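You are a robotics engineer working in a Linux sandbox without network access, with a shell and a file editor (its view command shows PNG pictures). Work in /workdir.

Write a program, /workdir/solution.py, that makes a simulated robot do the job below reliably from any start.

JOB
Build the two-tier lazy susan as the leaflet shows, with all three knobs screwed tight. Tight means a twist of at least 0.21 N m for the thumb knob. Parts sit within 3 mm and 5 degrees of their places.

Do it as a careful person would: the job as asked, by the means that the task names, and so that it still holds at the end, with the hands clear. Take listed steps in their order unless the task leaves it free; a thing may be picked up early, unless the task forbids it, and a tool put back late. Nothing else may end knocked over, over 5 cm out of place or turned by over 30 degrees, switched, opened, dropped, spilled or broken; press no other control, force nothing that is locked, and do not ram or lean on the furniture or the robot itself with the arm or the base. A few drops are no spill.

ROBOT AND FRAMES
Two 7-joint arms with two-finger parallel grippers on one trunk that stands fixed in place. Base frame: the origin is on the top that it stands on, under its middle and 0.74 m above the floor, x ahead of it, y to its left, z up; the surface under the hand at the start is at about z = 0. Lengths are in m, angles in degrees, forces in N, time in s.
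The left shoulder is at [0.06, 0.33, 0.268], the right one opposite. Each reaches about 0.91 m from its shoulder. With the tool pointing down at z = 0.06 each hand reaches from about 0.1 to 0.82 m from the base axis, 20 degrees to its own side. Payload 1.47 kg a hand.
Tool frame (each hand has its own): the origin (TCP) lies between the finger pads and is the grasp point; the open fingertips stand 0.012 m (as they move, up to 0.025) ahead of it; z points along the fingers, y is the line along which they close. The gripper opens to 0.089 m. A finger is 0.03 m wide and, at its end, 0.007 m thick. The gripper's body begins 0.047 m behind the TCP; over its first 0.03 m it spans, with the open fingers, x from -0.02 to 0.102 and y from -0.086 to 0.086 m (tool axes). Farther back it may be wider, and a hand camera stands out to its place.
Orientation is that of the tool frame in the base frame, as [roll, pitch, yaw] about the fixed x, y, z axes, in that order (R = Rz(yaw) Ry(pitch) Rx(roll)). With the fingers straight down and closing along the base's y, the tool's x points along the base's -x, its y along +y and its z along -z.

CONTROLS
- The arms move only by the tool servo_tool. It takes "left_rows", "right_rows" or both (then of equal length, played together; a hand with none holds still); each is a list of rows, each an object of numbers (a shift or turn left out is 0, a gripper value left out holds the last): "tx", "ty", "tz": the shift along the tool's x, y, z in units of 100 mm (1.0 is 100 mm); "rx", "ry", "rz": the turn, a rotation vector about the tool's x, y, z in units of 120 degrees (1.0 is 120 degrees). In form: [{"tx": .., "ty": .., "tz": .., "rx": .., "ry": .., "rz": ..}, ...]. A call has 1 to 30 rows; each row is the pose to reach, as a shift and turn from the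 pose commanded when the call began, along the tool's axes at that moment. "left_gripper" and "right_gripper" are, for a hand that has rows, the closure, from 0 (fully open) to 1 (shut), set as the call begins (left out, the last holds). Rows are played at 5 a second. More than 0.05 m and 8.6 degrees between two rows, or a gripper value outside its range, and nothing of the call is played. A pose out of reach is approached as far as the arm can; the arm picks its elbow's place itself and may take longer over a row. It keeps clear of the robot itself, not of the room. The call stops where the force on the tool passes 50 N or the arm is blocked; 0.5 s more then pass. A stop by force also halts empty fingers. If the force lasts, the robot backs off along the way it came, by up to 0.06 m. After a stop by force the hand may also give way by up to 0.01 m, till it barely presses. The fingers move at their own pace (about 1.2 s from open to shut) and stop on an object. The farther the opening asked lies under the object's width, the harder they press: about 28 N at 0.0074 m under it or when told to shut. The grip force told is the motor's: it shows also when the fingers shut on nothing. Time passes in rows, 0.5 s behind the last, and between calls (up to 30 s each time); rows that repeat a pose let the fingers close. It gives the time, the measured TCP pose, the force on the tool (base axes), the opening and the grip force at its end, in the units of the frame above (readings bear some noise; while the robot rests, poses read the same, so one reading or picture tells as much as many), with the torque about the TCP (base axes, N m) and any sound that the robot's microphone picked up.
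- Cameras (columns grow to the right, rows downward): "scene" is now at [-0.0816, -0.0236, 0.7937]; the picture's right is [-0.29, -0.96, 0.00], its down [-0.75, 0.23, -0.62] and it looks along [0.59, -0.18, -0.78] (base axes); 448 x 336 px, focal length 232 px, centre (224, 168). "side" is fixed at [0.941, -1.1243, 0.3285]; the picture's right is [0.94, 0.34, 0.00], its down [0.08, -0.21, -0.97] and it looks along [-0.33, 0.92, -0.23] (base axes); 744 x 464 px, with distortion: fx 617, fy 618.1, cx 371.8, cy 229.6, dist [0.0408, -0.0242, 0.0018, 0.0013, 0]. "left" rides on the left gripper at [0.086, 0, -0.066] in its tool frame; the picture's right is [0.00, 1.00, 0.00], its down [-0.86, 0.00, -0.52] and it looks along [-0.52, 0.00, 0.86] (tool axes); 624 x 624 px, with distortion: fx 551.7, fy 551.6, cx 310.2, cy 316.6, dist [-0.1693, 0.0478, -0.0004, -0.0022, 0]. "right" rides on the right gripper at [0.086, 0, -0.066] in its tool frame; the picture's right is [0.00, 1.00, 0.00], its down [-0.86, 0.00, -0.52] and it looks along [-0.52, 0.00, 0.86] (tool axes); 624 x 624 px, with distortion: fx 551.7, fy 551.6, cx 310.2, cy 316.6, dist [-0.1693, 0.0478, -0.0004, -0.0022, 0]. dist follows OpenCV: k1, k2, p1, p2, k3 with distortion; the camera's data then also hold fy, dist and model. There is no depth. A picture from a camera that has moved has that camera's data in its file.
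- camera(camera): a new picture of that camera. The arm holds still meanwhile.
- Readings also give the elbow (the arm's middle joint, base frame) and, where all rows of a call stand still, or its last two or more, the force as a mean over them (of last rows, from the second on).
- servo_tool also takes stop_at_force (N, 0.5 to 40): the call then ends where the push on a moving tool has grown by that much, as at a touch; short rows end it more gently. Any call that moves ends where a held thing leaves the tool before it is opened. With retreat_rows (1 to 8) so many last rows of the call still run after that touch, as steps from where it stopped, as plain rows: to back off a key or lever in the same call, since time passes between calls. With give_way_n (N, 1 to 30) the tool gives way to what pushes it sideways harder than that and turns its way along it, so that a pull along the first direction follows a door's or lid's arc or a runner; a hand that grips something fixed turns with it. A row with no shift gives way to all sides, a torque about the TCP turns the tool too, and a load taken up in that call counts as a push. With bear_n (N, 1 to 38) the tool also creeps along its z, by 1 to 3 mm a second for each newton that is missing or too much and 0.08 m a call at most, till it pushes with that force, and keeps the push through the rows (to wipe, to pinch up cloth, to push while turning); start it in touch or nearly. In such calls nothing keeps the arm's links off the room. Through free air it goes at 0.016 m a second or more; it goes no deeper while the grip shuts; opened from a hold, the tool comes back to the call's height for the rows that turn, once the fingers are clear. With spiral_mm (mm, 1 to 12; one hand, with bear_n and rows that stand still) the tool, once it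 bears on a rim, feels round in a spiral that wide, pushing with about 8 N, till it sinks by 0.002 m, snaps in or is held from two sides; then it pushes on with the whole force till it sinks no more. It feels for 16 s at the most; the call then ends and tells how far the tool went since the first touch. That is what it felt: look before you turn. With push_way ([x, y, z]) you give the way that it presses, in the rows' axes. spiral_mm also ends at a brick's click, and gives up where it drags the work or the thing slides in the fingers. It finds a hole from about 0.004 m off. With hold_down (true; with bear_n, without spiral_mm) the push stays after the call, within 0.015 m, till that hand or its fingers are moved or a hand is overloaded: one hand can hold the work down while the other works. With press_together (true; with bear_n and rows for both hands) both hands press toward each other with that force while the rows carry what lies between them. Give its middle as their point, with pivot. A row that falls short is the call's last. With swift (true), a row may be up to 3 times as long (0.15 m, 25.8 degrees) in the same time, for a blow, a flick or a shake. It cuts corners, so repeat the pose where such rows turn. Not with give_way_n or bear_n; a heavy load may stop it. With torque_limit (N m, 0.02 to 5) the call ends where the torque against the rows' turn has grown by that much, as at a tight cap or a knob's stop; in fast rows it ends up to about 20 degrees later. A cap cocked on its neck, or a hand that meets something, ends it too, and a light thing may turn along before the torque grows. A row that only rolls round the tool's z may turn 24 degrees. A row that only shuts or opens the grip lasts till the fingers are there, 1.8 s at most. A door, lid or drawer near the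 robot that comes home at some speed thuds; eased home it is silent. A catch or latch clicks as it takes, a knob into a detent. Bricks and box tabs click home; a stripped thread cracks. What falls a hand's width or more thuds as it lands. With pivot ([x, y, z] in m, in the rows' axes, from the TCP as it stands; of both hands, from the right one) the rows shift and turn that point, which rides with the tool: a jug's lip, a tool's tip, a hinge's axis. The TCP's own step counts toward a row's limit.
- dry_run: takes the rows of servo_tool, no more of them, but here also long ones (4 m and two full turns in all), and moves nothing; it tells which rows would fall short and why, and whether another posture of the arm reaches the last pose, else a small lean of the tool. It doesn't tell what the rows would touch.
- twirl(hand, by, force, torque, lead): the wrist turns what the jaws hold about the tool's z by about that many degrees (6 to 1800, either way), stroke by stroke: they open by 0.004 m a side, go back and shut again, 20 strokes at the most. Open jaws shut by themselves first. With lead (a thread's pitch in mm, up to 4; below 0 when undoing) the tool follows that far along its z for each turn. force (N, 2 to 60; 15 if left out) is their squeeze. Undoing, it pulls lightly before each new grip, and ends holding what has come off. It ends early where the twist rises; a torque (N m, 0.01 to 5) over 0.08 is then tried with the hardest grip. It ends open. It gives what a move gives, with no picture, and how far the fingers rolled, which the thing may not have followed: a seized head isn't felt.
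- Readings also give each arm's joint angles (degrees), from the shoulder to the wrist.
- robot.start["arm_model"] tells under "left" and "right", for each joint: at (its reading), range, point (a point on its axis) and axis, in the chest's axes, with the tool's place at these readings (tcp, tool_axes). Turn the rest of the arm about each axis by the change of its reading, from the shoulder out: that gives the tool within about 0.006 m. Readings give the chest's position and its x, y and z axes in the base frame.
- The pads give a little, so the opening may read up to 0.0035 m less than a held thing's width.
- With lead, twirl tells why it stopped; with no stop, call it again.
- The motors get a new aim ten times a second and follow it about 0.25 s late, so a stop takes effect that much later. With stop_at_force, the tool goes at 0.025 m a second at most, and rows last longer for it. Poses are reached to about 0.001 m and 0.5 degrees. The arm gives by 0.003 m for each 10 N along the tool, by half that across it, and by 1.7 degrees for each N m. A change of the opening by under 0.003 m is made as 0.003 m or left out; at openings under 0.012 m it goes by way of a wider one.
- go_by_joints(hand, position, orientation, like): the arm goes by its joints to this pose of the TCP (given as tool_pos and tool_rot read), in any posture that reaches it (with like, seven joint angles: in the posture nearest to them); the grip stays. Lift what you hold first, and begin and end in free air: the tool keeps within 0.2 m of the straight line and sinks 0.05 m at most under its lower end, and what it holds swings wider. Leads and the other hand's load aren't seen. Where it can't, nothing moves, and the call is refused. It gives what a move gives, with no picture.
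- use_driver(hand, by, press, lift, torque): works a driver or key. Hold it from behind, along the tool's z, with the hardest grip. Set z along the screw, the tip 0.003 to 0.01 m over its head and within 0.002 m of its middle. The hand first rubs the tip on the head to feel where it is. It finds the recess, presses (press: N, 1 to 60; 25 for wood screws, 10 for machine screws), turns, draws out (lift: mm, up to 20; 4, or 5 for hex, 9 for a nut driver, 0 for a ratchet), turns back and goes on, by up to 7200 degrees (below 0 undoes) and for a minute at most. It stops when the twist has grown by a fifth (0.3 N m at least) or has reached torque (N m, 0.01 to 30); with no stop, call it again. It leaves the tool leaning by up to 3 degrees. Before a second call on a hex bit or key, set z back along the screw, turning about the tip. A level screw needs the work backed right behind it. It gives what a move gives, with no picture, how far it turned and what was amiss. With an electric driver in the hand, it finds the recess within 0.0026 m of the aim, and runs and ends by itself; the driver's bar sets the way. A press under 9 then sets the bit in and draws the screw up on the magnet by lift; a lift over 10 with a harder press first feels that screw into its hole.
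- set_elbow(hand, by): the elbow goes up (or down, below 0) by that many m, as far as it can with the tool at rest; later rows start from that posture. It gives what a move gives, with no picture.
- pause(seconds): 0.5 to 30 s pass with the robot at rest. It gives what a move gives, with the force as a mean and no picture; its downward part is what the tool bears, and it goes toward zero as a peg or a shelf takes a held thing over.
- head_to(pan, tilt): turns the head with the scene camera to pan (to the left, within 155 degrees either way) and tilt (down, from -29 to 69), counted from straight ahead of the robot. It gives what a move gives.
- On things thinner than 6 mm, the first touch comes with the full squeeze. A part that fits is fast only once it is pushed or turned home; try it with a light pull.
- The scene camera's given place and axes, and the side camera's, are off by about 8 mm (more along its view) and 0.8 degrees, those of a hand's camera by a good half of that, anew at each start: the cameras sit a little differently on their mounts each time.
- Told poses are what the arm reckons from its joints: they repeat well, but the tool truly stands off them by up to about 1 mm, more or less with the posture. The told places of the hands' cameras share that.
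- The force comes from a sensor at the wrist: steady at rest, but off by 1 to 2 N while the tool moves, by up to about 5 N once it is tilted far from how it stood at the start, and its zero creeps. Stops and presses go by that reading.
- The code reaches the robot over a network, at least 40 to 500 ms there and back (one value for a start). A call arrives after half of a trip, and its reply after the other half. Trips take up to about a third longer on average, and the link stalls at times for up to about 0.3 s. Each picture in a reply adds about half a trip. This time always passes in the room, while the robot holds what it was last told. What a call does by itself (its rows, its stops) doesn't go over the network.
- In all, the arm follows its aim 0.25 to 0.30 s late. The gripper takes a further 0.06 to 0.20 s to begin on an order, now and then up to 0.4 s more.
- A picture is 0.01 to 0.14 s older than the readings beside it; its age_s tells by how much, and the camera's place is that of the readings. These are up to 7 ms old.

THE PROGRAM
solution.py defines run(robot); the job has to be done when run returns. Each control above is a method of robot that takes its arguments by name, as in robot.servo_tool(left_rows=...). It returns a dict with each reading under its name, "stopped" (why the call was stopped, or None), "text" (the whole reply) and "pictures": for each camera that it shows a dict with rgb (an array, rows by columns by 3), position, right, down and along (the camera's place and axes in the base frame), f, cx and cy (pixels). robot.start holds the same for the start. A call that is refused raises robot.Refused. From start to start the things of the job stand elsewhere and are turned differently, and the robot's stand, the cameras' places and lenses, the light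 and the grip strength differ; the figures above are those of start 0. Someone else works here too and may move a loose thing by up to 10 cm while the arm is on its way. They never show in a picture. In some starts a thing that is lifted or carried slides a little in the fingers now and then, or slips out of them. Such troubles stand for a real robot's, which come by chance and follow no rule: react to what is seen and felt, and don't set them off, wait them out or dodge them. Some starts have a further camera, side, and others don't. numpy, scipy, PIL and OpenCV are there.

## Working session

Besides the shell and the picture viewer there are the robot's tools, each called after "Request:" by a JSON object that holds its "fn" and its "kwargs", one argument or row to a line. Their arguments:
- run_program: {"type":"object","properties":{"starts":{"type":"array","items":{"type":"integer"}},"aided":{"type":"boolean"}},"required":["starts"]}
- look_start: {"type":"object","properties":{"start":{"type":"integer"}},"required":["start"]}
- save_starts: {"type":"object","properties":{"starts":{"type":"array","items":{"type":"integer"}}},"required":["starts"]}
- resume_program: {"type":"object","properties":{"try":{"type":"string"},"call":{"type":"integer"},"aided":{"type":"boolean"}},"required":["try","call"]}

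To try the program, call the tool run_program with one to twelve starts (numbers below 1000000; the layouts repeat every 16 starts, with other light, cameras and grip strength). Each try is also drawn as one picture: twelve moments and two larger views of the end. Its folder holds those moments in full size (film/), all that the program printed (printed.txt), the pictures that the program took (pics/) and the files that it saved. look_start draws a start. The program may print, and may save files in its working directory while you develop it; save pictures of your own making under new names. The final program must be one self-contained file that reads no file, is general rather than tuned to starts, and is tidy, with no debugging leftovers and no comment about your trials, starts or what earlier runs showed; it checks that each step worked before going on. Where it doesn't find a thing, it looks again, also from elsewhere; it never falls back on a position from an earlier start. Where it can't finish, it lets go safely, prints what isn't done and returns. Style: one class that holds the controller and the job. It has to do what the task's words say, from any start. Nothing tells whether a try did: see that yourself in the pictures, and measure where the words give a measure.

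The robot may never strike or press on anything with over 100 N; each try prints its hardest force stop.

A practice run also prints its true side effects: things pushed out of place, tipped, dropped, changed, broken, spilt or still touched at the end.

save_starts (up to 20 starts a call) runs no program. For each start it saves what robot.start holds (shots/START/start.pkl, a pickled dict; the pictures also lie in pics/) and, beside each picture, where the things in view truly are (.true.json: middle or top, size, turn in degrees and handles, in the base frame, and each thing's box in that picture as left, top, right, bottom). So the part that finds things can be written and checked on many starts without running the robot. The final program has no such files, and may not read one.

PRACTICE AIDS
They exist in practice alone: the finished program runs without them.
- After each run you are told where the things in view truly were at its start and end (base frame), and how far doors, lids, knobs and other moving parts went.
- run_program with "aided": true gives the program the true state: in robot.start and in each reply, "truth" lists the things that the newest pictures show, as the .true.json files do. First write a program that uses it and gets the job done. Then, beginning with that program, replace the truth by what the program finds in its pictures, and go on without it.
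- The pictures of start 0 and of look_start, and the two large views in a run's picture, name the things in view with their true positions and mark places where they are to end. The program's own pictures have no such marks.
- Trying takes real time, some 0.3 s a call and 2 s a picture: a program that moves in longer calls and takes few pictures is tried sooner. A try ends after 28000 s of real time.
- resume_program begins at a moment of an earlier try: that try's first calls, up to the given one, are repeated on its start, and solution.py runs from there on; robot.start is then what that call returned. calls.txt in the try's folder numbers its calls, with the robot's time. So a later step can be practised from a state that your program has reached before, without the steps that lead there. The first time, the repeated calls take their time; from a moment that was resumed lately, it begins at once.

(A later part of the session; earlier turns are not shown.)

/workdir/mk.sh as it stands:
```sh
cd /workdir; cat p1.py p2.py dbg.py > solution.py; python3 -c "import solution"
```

```bash
cd /workdir && cat p1.py
```

```text
"""Builds the two-tier lazy susan: ball ring, lower tier, three posts, upper tier, three knobs.

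Parts are found by fitting their edges to the hand cameras' pictures. Poses are 4 x 4
matrices in the base frame; a part's own frame has its origin at the middle of its foot.
"""
from collections import namedtuple
from contextlib import suppress
from functools import lru_cache
from itertools import chain, islice, product
from types import SimpleNamespace

import cv2
import numpy as np
from numpy.linalg import inv, norm
from scipy.optimize import least_squares
from scipy.spatial import Delaunay
from scipy.spatial.transform import Rotation

MM = 0.001
DEG = np.pi / 180


# ---------------------------------------------------------------- poses

def shift(x=0.0, y=0.0, z=0.0):
    pose = np.eye(4)
    pose[:3, 3] = x, y, z
    return pose


def frame(position, rotation):
    pose = shift(*position)
    pose[:3, :3] = rotation.as_matrix()
    return pose


def turn(axis, degrees):
    return frame((0, 0, 0), Rotation.from_euler(axis, degrees, degrees=True))


def twist(vector):
    """The pose, or stack of poses, for a shift followed by a rotation vector."""
    vector = np.asarray(vector, float)
    pose = np.tile(np.eye(4), vector.shape[:-1] + (1, 1))
    pose[..., :3, :3] = Rotation.from_rotvec(vector[..., 3:]).as_matrix()
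    pose[..., :3, 3] = vector[..., :3]
    return pose


def apply(pose, points):
    return np.asarray(points) @ np.swapaxes(pose[..., :3, :3], -1, -2) + pose[..., None, :3, 3]


def wrap(degrees, period=360):
    return (degrees + period / 2) % period - period / 2


def yaw_of(pose):
    return np.degrees(np.arctan2(pose[1, 0], pose[0, 0]))


def tilt_of(pose):
    return np.degrees(np.arccos(np.clip(pose[2, 2], -1, 1)))


def levelled(pose):
    return shift(*pose[:3, 3]) @ turn("z", yaw_of(pose))


def apart(a, b):
    """Horizontal distance between two poses."""
    return norm(a[:2, 3] - b[:2, 3])


def angle_between(a, b):
    return np.degrees(np.arccos(np.clip((np.trace(a[:3, :3].T @ b[:3, :3]) - 1) / 2, -1, 1)))


def span(half, step):
    count = round(half / step)
    return np.arange(-count, count + 1) * step


def grid(*axes):
    return np.stack(np.meshgrid(*axes, indexing="ij"), -1).reshape(-1, len(axes)).astype(float)


# ---------------------------------------------------------------- shapes

Solid = namedtuple("Solid", "radius bore z0 z1 sides x y yaw footless", defaults=(0.0, 0.0, 0.0, False))


def solid(radius, z0, z1, bore=0, sides=0):
    """An upright cylinder, or a prism whose radius is half its width over the flats (mm)."""
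    return Solid(radius * MM, bore * MM, z0 * MM, z1 * MM, sides)


STATIONS = [turn("z", angle) @ shift(0.066) for angle in (0, 120, 240)]


def placed(model, poses):
    """Upright copies of a model's solids at these poses."""
    return [shape._replace(x=pose[0, 3], y=pose[1, 3], yaw=yaw_of(pose) * DEG,
                           z0=shape.z0 + pose[2, 3], z1=shape.z1 + pose[2, 3]) for pose in poses for shape in model]


POST_TOP = [solid(5.5, 98, 100, sides=4)._replace(footless=True), solid(2.8, 100, 113.3)]
POST_END = [solid(6, 85, 98, sides=4)._replace(footless=True), *POST_TOP]
MODELS = {
    "base": [solid(75, 0, 11.5), solid(38, 11.5, 16), solid(5, 18, 39)],
    "ring": [solid(55, 1.5, 8.8, bore=38.9)],
    "lower tier": [solid(95, 0, 24, bore=92), solid(94, 0, 4), solid(12, 4, 14, bore=5.2),
                   *placed([solid(9.3, 4, 22, bore=7.2, sides=4)], STATIONS)],
    "post": [solid(6, 0, 98, sides=4), *POST_TOP],
    "upper tier": [solid(95, 0, 15.8, bore=92), solid(94, 0, 4), *placed([solid(4, 3.9, 4)], STATIONS)],
    "knob": [solid(7.9, 0, 16.7), solid(13.3, 16.7, 29.4)],
}
SEATS = {
    "base": [shift()],
    "ring": [shift(z=0.012)],
    "lower tier": [shift(z=0.022)],
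    "post": [station @ shift(z=0.026) for station in STATIONS],
    "upper tier": [shift(z=0.126)],
    "knob": [station @ shift(z=0.130) for station in STATIONS],
}
LEAFLET_LEAN = turn("y", -29)
LEAFLET_DRAWINGS = [(-0.152, 0.063), (-0.051, 0.057), (0.05, 0.076), (0.151, 0.07), (0.05, 0.204), (0.151, 0.178)]

CAMERA_MOUNT = shift(0.0864, 0, -0.0671) @ turn("xyz", (-31.14, 0, 90))


def middle_of(kind):
    return shift(z=max(shape.z1 for shape in MODELS[kind]) / 2)


def fingertip(gap):
    """How far the fingertips stand ahead of the TCP at this opening."""
    return np.sqrt(0.055 ** 2 - (gap / 2 - 0.009) ** 2) - 0.030


def finger_boxes(gap):
    """Boxes (low corner, high corner) round the fingers, in the tool frame."""
    tip, inner = fingertip(gap), gap / 2
    boxes = [((-0.015, inner, tip - 0.021), (0.015, inner + 0.007, tip)),
             ((-0.015, inner, tip - 0.045), (0.015, inner + 0.013, tip - 0.021)),
             ((-0.018, inner + 0.002, tip - 0.072), (0.018, inner + 0.03, tip - 0.045))]
    return np.sort([np.multiply(box, (1, side, 1)) for box in boxes for side in (1, -1)], axis=1)


def corners(shape, spacing):
    """Points round the lower and the upper end of a solid."""
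    count = shape.sides or max(12, int(2 * np.pi * shape.radius / spacing))
    angles = shape.yaw + (np.arange(count) + 0.5) * 2 * np.pi / count
    radius = shape.radius / (np.cos(np.pi / count) if shape.sides else 1)
    ring = np.c_[shape.x + radius * np.cos(angles), shape.y + radius * np.sin(angles)]
    return np.array([np.c_[ring, np.full(count, z)] for z in (shape.z0, shape.z1)])


def inside(model, points, margin=0.15 * MM):
    hit = np.zeros(points.shape[:-1], bool)
    for shape in model:
        level = (points[..., 2] > shape.z0 + margin) & (points[..., 2] < shape.z1 - margin)
        x, y = points[level, 0] - shape.x, points[level, 1] - shape.y
        r = np.hypot(x, y)
        if shape.sides:
            r *= np.cos(wrap(np.arctan2(y, x) - shape.yaw, 2 * np.pi / shape.sides))
        hit[level] |= (r < shape.radius - margin) & (r > shape.bore + margin if shape.bore else True)
    return hit


def cloud(model, spacing):
    """Points that fill a model."""
    points = np.vstack([grid(shape.x + span(1.5 * shape.radius, spacing), shape.y + span(1.5 * shape.radius, spacing),
                             np.linspace(shape.z0, shape.z1, 2 + int((shape.z1 - shape.z0) / spacing / 2)))
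                        for shape in model])
    rims = [np.vstack(corners(shape, spacing)) for shape in model]
    return np.vstack([points[inside(model, points, margin=-0.1 * MM)], *rims])


CLOUDS = {kind: cloud(model, 4 * MM) for kind, model in MODELS.items()}


def wall_edges(shape, radius, eye, spacing):
    """Yields points and tangents along the edges of a solid's outer or inner wall."""
    centre = np.array([shape.x, shape.y, 0])
    if shape.sides:
        half = radius * np.tan(np.pi / shape.sides)
        count = max(2, int(2 * half / spacing))
        faces = shape.yaw + np.arange(shape.sides) * 2 * np.pi / shape.sides
        angles = np.repeat(faces, count)
        along = np.tile(np.linspace(-0.7, 0.7, count) * half, shape.sides)
        uprights, distance = faces + np.pi / shape.sides, np.hypot(radius, half)
    else:
        count = int(np.clip(2 * np.pi * radius / spacing, 10, 120))
        angles, along = np.arange(count) * 2 * np.pi / count, np.zeros(count)
        dx, dy, _ = eye - centre
        spread = np.arccos(radius / max(radius, np.hypot(dx, dy)))
        uprights = np.arctan2(dy, dx) + np.array([-spread, spread] if radius == shape.radius else [])
        distance = radius
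    outward = np.c_[np.cos(angles), np.sin(angles), 0 * angles]
    tangents = np.c_[-np.sin(angles), np.cos(angles), 0 * angles]
    for z in (shape.z0, shape.z1)[shape.footless:]:
        yield centre + radius * outward + along[:, None] * tangents + (0, 0, z), tangents
    count = min(int((shape.z1 - shape.z0) / spacing / 1.5), 16)
    heights = np.linspace(shape.z0, shape.z1, count + 2)[1:-1]
    for angle in uprights:
        yield (centre + grid(distance * np.cos(angle), distance * np.sin(angle), heights),
               np.tile((0, 0, 1.0), (count, 1)))


def outline(model, eye, spacing):
    """Points and tangents of the edges that can be seen from eye, in the model's frame."""
    edges = [edge for shape in model for radius in (shape.radius, shape.bore) if radius
             for edge in wall_edges(shape, radius, eye, spacing)]
    points, tangents = (np.vstack(column) for column in zip(*edges))
    rays = (eye - points) / norm(eye - points, axis=1, keepdims=True)
    steps = np.r_[0.6:6:0.7, 6:40:2] * MM
    seen = ~inside(model, points[:, None] + rays[:, None] * steps[:, None]).any(1)
    return points[seen], tangents[seen]


# ---------------------------------------------------------------- pictures

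def told_pose(picture):
    return frame(picture["position"], Rotation.from_matrix(np.c_[picture["right"], picture["down"], picture["along"]]))


def told_mount(picture, tool):
    """Where the robot takes a hand camera to sit on the tool; offsets within the readings' noise are ignored."""
    offset = (inv(tool @ CAMERA_MOUNT) @ told_pose(picture))[:3, 3]
    return CAMERA_MOUNT @ shift(*offset * (np.abs(offset) > 1.2 * MM))


def make_view(picture, gap, mount, correction):
    """A hand camera's picture with its lens, its pose and the tool's pose."""
    told = told_pose(picture)
    rgb = np.ascontiguousarray(picture["rgb"], np.uint8)
    view = SimpleNamespace(
        rgb=rgb, tone=cv2.GaussianBlur(np.sqrt(rgb.astype(np.float32) + 8), (0, 0), 0.8),
        focal=np.array([picture["f"], picture.get("fy", picture["f"])]),
        centre=np.array([picture["cx"], picture["cy"]]),
        distortion=np.asarray(picture.get("dist", np.zeros(5)), float),
        told=told, tool=told @ inv(mount), gap=gap, edges=None, dark=None)
    correct_view(view, correction)
    return view


def correct_view(view, correction):
    """Sets the camera's true pose and masks the fingers out."""
    view.pose = view.told @ correction
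    view.hidden = np.ones(view.rgb.shape[:2], np.uint8)
    view.hidden[4:-4, 4:-4] = 0
    for low, high in finger_boxes(view.gap):
        paint(view.hidden, view, apply(view.tool, grid(*zip(low, high))), border=4)


def pixels(view, points):
    """Pixels of points given in the camera's own frame."""
    depth = np.maximum(points[..., 2], 0.01)
    x, y = points[..., 0] / depth, points[..., 1] / depth
    k1, k2, p1, p2, k3 = view.distortion
    r2 = np.minimum(x * x + y * y, 1.5)
    radial = 1 + r2 * (k1 + r2 * (k2 + r2 * k3))
    u = x * radial + 2 * p1 * x * y + p2 * (r2 + 2 * x * x)
    v = y * radial + 2 * p2 * x * y + p1 * (r2 + 2 * y * y)
    return np.stack([u, v], -1) * view.focal + view.centre


def project(view, points):
    return pixels(view, apply(inv(view.pose), points))


def on_plane(view, uv, z):
    """The points at height z that these pixels show."""
    lens = np.vstack([np.c_[np.diag(view.focal), view.centre], (0, 0, 1)])
    xy = cv2.undistortPoints(np.array(uv, float).reshape(-1, 1, 2), lens, view.distortion)[:, 0]
    rays = np.c_[xy, np.ones(len(xy))] @ view.pose[:3, :3].T
    return view.pose[:3, 3] + rays * (z - view.pose[2, 3]) / np.minimum(rays[:, 2:], -0.01)


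def nearest(view, uv):
    """Row and column indices of pixels; those outside the picture fall on its hidden border."""
    rows, columns = view.hidden.shape
    return (np.clip(uv[..., 1] + 0.5, 0, rows - 1).astype(int),
            np.clip(uv[..., 0] + 0.5, 0, columns - 1).astype(int))


def paint(mask, view, points, border=0):
    hull = cv2.convexHull(np.clip(project(view, points), -2000, 3000).round().astype(np.int32))
    cv2.fillConvexPoly(mask, hull, 1)
    if border:
        cv2.polylines(mask, [hull], True, 1, 2 * border)


def silhouette(view, kind, pose, border=0):
    mask = np.zeros_like(view.hidden)
    for shape in MODELS[kind]:
        paint(mask, view, apply(pose, np.vstack(corners(shape, 4 * MM))), border)
    return mask


def without(view, things):
    """A copy of the view in which these (kind, pose) things are masked out."""
    masks = [silhouette(view, kind, pose, border=3) for kind, pose in things]
    return SimpleNamespace(**{**vars(view), "hidden": np.max([view.hidden, *masks], axis=0)})


def colour_mask(view, hues, saturation):
    hsv = cv2.cvtColor(cv2.blur(view.rgb, (5, 5)), cv2.COLOR_RGB2HSV)
    return cv2.inRange(hsv, (hues[0] // 2, int(255 * saturation), 20), (hues[1] // 2, 255, 255)) > 0


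def teal_mask(view):
    return colour_mask(view, (130, 215), 0.25)


def round_kernel(size):
    return cv2.getStructuringElement(cv2.MORPH_ELLIPSE, (size, size))


def dark_mask(view):
    """Compact patches that are blacker than their surroundings and not merely teal in shadow."""
    if view.dark is None:
        rgb = cv2.blur(view.rgb, (3, 3)).astype(np.float32)
        greenish = np.maximum(rgb[..., 1] - rgb[..., 0], 0)
        light = rgb.max(2) + 2 * greenish + np.maximum(rgb[..., 0] - rgb[..., 2], 0)
        size = int(0.045 * view.focal[0] / max(view.pose[2, 3] - 0.1, 0.15))
        around = cv2.morphologyEx(light, cv2.MORPH_CLOSE, np.ones((size, size), np.uint8))
        dark = (light < np.minimum(0.57 * around, 160)) & (greenish < 12)
        view.dark = cv2.morphologyEx(dark.astype(np.uint8), cv2.MORPH_OPEN, round_kernel(13))
    return view.dark > view.hidden


def edge_maps(view):
    """For eight directions, how clearly an edge crosses near each pixel (0 to 255)."""
    if view.edges is None:
        dx, dy = (cv2.Sobel(view.tone, cv2.CV_32F, *order, scale=1 / 8) for order in ((1, 0), (0, 1)))
        xx, xy, yy = (dx * dx).sum(2), (dx * dy).sum(2), (dy * dy).sum(2)
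        faint = max(0.08, 2.5 * float(np.sqrt(np.median(xx + yy))))
        ways = [(float(np.cos(a)), float(np.sin(a))) for a in np.arange(8) * np.pi / 8]
        slopes = [np.sqrt(np.abs(xx * c * c + xy * 2 * c * s + yy * s * s)) for c, s in ways]
        maps = []
        for k in range(8):
            clear = np.maximum(slopes[k] - 1.5 * slopes[k - 4], 0) ** 2
            near = cv2.dilate(255 * clear / (clear + faint ** 2), np.ones((3, 3), np.uint8))
            maps.append(cv2.GaussianBlur(near, (0, 0), 1).astype(np.uint8))
        view.edges = np.array(maps)
    return view.edges


# ---------------------------------------------------------------- fitting shapes to pictures

def model_edges(view, model, to_camera):
    """Edge points of a model that face the camera, with their pixels and normals."""
    eye = inv(to_camera)[:3, 3]
    points, tangents = outline(model, eye, 5 * norm(eye) / view.focal[0])
    uv = pixels(view, apply(to_camera, points))
    along = pixels(view, apply(to_camera, points + 0.1 * MM * tangents)) - uv
    return points, uv, along[:, ::-1] * (-1, 1) / (norm(along, axis=1, keepdims=True) + 1e-12)


def edge_scores(views, model, poses):
    """For a stack of similar poses, the share of the model's edges that the pictures bear out."""
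    found, seen = np.zeros(len(poses)), np.zeros(len(poses))
    extent = max(np.hypot(shape.x, shape.y) + shape.radius for shape in model)
    for view in views:
        to_camera = inv(view.pose) @ poses
        middle = to_camera[len(poses) // 2]
        if norm(middle[:2, 3]) > 0.75 * middle[2, 3] + extent:
            continue
        points, _, normals = model_edges(view, model, middle)
        if len(points):
            some = slice(None, None, 1 + len(points) // 150)
            ways = np.round(np.arctan2(normals[some, 1], normals[some, 0]) * 8 / np.pi).astype(int) % 8
            at = nearest(view, pixels(view, apply(to_camera, points[some])))
            shown = view.hidden[at] == 0
            found += (edge_maps(view)[(ways, *at)] * shown).mean(1) / 255
            seen += shown.mean(1)
    return found / (seen + 0.3)


def edge_score(views, model, pose):
    return edge_scores(views, model, pose[None])[0]


def search(views, model, pose, axes, about=None):
    """The best of a grid of shifts and turns of pose, taken in the frame about."""
    about = pose if about is None else about
    poses = about @ twist(grid(*axes)) @ inv(about) @ pose
    return poses[edge_scores(views, model, poses).argmax()]


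def find_edges(view, uv, normals, reach):
    """Offset along each normal to the likeliest edge, and that edge's weight (0 to 1)."""
    offsets = span(2 * reach + 1.5, 0.5)
    at = (uv[:, None] + normals[:, None] * offsets[:, None]).astype(np.float32)
    profile = cv2.remap(view.tone, at, None, cv2.INTER_LINEAR, borderMode=cv2.BORDER_REPLICATE)
    slope = norm(profile[:, 2:] - profile[:, :-2], axis=2)
    before, middle, after = slope[:, :-2], slope[:, 1:-1], slope[:, 2:]
    offsets = offsets[2:-2]
    weight = middle ** 2 / (middle ** 2 + 0.2 ** 2)
    merit = ((middle >= before) & (middle > after)) * weight * np.exp(-0.5 * (offsets / reach) ** 2)
    best = np.arange(len(uv)), merit.argmax(1)
    bend = np.minimum(before[best] - 2 * middle[best] + after[best], -1e-6)
    fine = np.clip(0.25 * (before[best] - after[best]) / bend, -0.25, 0.25)
    return offsets[best[1]] + fine, weight[best] * (merit[best] > 0)


def fit(views, model, pose, freedom, about=None, reach=4):
    """Refines a pose on the pictures' edges; returns it with the share of edges that match.

    freedom is the doubt in the pose along (mm) and round (degrees) the axes of the frame about.
    """
    about = pose if about is None else about
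    scale = np.multiply(freedom, [MM] * 3 + [DEG] * 3)
    x, quality = np.zeros(6), 0.0
    for width in np.maximum(reach * 0.7 ** np.arange(7), 1.3):
        trials = about @ twist((x + 1e-3 * np.eye(7, 6, -1)) * scale) @ inv(about) @ pose
        matches = []
        for view in views:
            to_camera = inv(view.pose) @ trials
            points, uv, normals = model_edges(view, model, to_camera[0])
            shown = view.hidden[nearest(view, uv)] == 0
            if shown.sum() > 5:
                points, uv, normals = points[shown], uv[shown], normals[shown]
                slopes = 1e3 * ((pixels(view, apply(to_camera[1:], points)) - uv) * normals).sum(2).T
                matches.append((slopes, *find_edges(view, uv, normals, width)))
        if not matches:
            return pose, 0.0
        slopes, offsets, weights = (np.concatenate(column) for column in zip(*matches))
        step = np.zeros(6)
        for _ in range(4):
            trust = weights / (1 + ((slopes @ step - offsets) / (0.4 * width)) ** 2) / (1 + width) ** 2
            step = np.linalg.solve(slopes.T * trust @ slopes + np.eye(6), slopes.T * trust @ offsets - x)
        x += step
        quality = float(np.mean(weights * np.exp(-0.5 * (slopes @ step - offsets) ** 2)))
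    return about @ twist(x * scale) @ inv(about) @ pose, quality


def sweep(views, model, starts, region, step, count):
    """The best separate places for a model within region (x, y, half depth, half width)."""
    x, y, depth, width = region
    tile = twist(grid(span(12 * step, step), span(12 * step, step), 0, 0, 0, 0))
    peaks = []
    for start, (dx, dy) in product(starts, grid(span(depth, 25 * step), span(width, 25 * step))):
        poses = tile @ shift(x + dx, y + dy) @ start
        scores = edge_scores(views, model, poses)
        peaks.append((scores.max(), poses[scores.argmax()]))
    return distinct(peaks)[:count]


def distinct(rated):
    """The poses of (rating, pose) pairs, best first, without repeats of the same place."""
    kept = []
    for _, pose in sorted(rated, key=lambda pair: -pair[0]):
        if all(apart(pose, other) > 0.018 for other in kept):
            kept.append(pose)
    return kept


def round_solids(model):
    return [shape for shape in model if not (shape.x or shape.y)]


def fit_disc(views, model, pose, play=0.008, guests=()):
    """Pose of the base, the ring or a tier within play of pose; its match as a whole and at the stations.

    guests are the solids of parts that may or may not stand at the stations.
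    """
    plain = round_solids(model)
    marks = model[len(plain):]
    near = span(play, 1.5 * MM)
    level = search(views, plain, pose, (near, near, span(play, 3 * MM), 0, 0, 0))
    found, quality = fit(views, plain, level, (4, 4, 4, 3, 3, 0))
    for angle in np.arange(0, 360, 60) * DEG:
        if 0.2 < quality < 0.64:
            near, leans = span(3 * MM, 1.5 * MM), span(4 * DEG, 4 * DEG)
            start = twist((*level[:2, 3], pose[2, 3] + 0.012, 9 * DEG * np.cos(angle), 9 * DEG * np.sin(angle), 0))
            leaning = search(views, plain, start, (near, near, span(0.012, 4 * MM), leans, leans, 0))
            other = fit(views, plain, leaning, (4, 4, 4, 3, 3, 0), reach=6)
            found, quality = other if other[1] > quality + 0.08 else (found, quality)
    if not marks:
        return found, quality, quality
    turned = [found @ turn("z", angle) for angle in range(-60, 60, 10)]
    fine = twist(grid(0, 0, span(1.5 * MM, 1.5 * MM), 0, 0, span(5 * DEG, DEG)))
    scores = np.array([sum(edge_scores(views, shapes, start @ fine).reshape(3, -1).max(0)
                           for shapes in (marks, guests) if shapes) for start in turned])
    coarse, step = np.unravel_index(scores.argmax(), scores.shape)
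    return *fit(views, model, turned[coarse] @ fine[step], (2, 2, 2, 2, 2, 1), reach=2), scores.max()


def find_disc(views, model, region, height=0.006):
    """The pose of the base, the ring or a tier within region, or None."""
    rated = []
    for start in sweep(views, round_solids(model), [shift(z=height)], region, 4 * MM, 4):
        if not all(view.hidden[nearest(view, project(view, start[None, :3, 3]))] for view in views):
            pose, *match = fit_disc(views, model, start)
            rated.append((min(match), pose))
    match, pose = max(rated, key=lambda pair: pair[0], default=(0, None))
    return pose if match > 0.48 else None


def standing_posts(views, region):
    """Yields poses of what may be posts that stand upright or lean in their holders."""
    model, near, leans = MODELS["post"], span(3 * MM, MM), span(10 * DEG, DEG)
    starts = [shift(z=0.008) @ turn("z", angle) for angle in (0, 30, 60)]
    for spot in sweep(views, POST_END, starts, region, 2.5 * MM, 10):
        tops = [search(views, POST_END, spot @ turn("z", angle), (near, near, 2 * near, 0, 0, 0))
                for angle in range(0, 90, 15)]
        top = max(tops, key=lambda pose: edge_score(views, POST_END, pose))
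        yield search(views, model, top, (0, 0, 0, leans, leans, 0), top @ shift(z=0.1))


def fallen_posts(views, region):
    """Yields poses of what may be posts on their sides, along straight edges in the pictures."""
    model, middle = MODELS["post"], shift(z=0.05)
    rated = []
    for view, colour in product(views, (0, 2)):
        lines = cv2.createLineSegmentDetector().detect(view.rgb[..., colour].copy())[0]
        for ends in [] if lines is None else lines.reshape(-1, 2, 2):
            a, b = on_plane(view, ends, 0.02)
            if 0.045 < norm(b - a) < 0.12 and np.all(np.abs(a[:2] - region[:2]) < region[2:]):
                lie = turn("yz", (90, np.degrees(np.arctan2(b[1] - a[1], b[0] - a[0])))) @ inv(middle)
                spots = np.array([shift(*on_plane(view, ends, z)[:, :2].mean(0), z - 0.006) for z in np.r_[12:50:3] * MM])
                poses = np.vstack(spots[:, None] @ lie @ twist(grid(0, span(9 * MM, 1.5 * MM), 0, 0, 0, 0)))
                scores = edge_scores(views, model, poses)
                rated.append((scores.max(), poses[scores.argmax()] @ middle))
    for spot, angle in product(distinct(rated)[:24], (0, 180)):
        spot = spot @ turn("x", angle)
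        axes = (span(4 * MM, 2 * MM), span(2 * MM, MM), span(0.032, 2 * MM), 0, span(16 * DEG, 4 * DEG), 0)
        yield search(views, model, spot @ inv(middle), axes, spot)


def post_evidence(views, pose):
    """How well the second-best picture bears out both a whole post and its upper end."""
    scores = [0, 0]
    for view in views:
        if not view.hidden[nearest(view, project(view, apply(pose, grid(0, 0, (0.03, 0.114)))))].any():
            scores.append(min(edge_score([view], model, pose) for model in (MODELS["post"], POST_TOP)))
    return sorted(scores)[-2]


def find_posts(views, candidates, least):
    """Those candidates whose match reaches least, best first."""
    middle = shift(z=0.06)
    rated = []
    for start in candidates:
        pose, quality = fit(views, MODELS["post"], start, (2, 2, 3, 1.5, 1.5, 8), start @ middle, reach=3)
        match = min(quality, 1.2 * post_evidence(views, pose))
        if match > least:
            rated.append((match, levelled(pose @ middle) if tilt_of(pose) < 3.5 else pose @ middle))
    return [pose @ inv(middle) for pose in distinct(rated)]


def knob_overlap(views, pose):
    """How well a knob at pose covers a black patch in the best three pictures (0 to 1)."""
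    shares = []
    for view in views:
        shape = silhouette(view, "knob", pose)
        x, y, width, height = cv2.boundingRect(shape)
        window = np.s_[max(y - height // 4, 0):y + height * 5 // 4, max(x - width // 4, 0):x + width * 5 // 4]
        shown, dark = shape[window] > view.hidden[window], dark_mask(view)[window]
        if shown.sum() > 0.9 * shape[window].sum():
            shares.append((shown & dark).sum() / (shown.sum() + (dark > shown).sum() / 2))
    return sum(sorted(shares)[-3:]) / np.clip(len(shares), 2, 3)


def fit_knob(views, spot):
    """Rating and pose of the knob whose middle is near spot, whether it stands, lies or is upside down."""
    model, near = MODELS["knob"], span(6 * MM, 1.5 * MM)
    rated = []
    for lean in [np.eye(4), turn("y", 180)] + [turn("yz", (82, angle)) for angle in range(0, 360, 30)]:
        pose = search(views, model, spot @ lean @ shift(z=-0.02), (near, near, span(0.016, 2 * MM), 0, 0, 0), spot)
        lying = abs(lean[2, 2]) < 0.5
        pose, quality = fit(views, model, pose, (2, 2, 2, 15 * lying, 12 * lying, 0), pose @ shift(z=0.02))
        buried = apply(pose, CLOUDS["knob"])[:, 2].min() < -0.005
        rated.append((quality + knob_overlap(views, pose) - buried, pose))
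    return max(rated, key=lambda pair: pair[0])


def find_knobs(views, region):
    spots = []
    for view in views:
        _, _, stats, centres = cv2.connectedComponentsWithStats(dark_mask(view).astype(np.uint8))
        for (*_, width, height, area), centre in zip(stats[1:], centres[1:]):
            if area > max(400, 0.35 * max(width, height) ** 2):
                spots += [shift(*on_plane(view, centre, z)[0]) for z in np.r_[8:50:5, 138:160:5] * MM]
    spots = [(knob_overlap(views, spot @ shift(z=-0.02)), spot) for spot in spots
             if np.all(np.abs(spot[:2, 3] - region[:2]) < region[2:])]
    fits = [fit_knob(views, spot) for spot in distinct([pair for pair in spots if pair[0] > 0.5])]
    return distinct([pair for pair in fits if pair[0] > 1.2])


def find_leaflet(views):
    """Pose of the middle of the leaflet's foot, from the teal drawings on it."""
    drawn = np.array([(0, y + dy, z + dz) for y, z in LEAFLET_DRAWINGS
                      for dy, dz in grid((-0.02, 0.02), (-0.02, 0.02))])
    blank = np.vstack([grid(0, span(0.2, 0.05), (0.003, 0.138)), grid(0, span(0.2, 0.1), (0.04, 0.1)),
                       grid(0, (-0.25, 0.25), (0.05, 0.08, 0.19)), grid(0, (-0.15, -0.05), 0.19)])
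    places = grid(np.arange(0.15, 0.55, 0.01), span(0.4, 0.01), 0, 0, 0, span(24 * DEG, 2 * DEG))
    poses = twist(places)
    scores = np.zeros(len(poses))
    for view in views:
        teal = teal_mask(view) & (view.hidden == 0)
        for points, sign in ((drawn, 1), (blank, -1)):
            scores += sign * teal[nearest(view, project(view, apply(poses @ LEAFLET_LEAN, points)))].sum(1)
    return twist(np.average(places, 0, np.exp((scores - scores.max()) / 1.5))) if scores.max() > 10 else None
```

```bash
cd /workdir && sed -i 's/from itertools import chain, islice, product/from itertools import islice, product/' p1.py && grep -n "chain" p1.py p2.py; sh mk.sh && cp p1.py p1_019.py && cp p2.py p2_019.py
```

```text
(no output)
```

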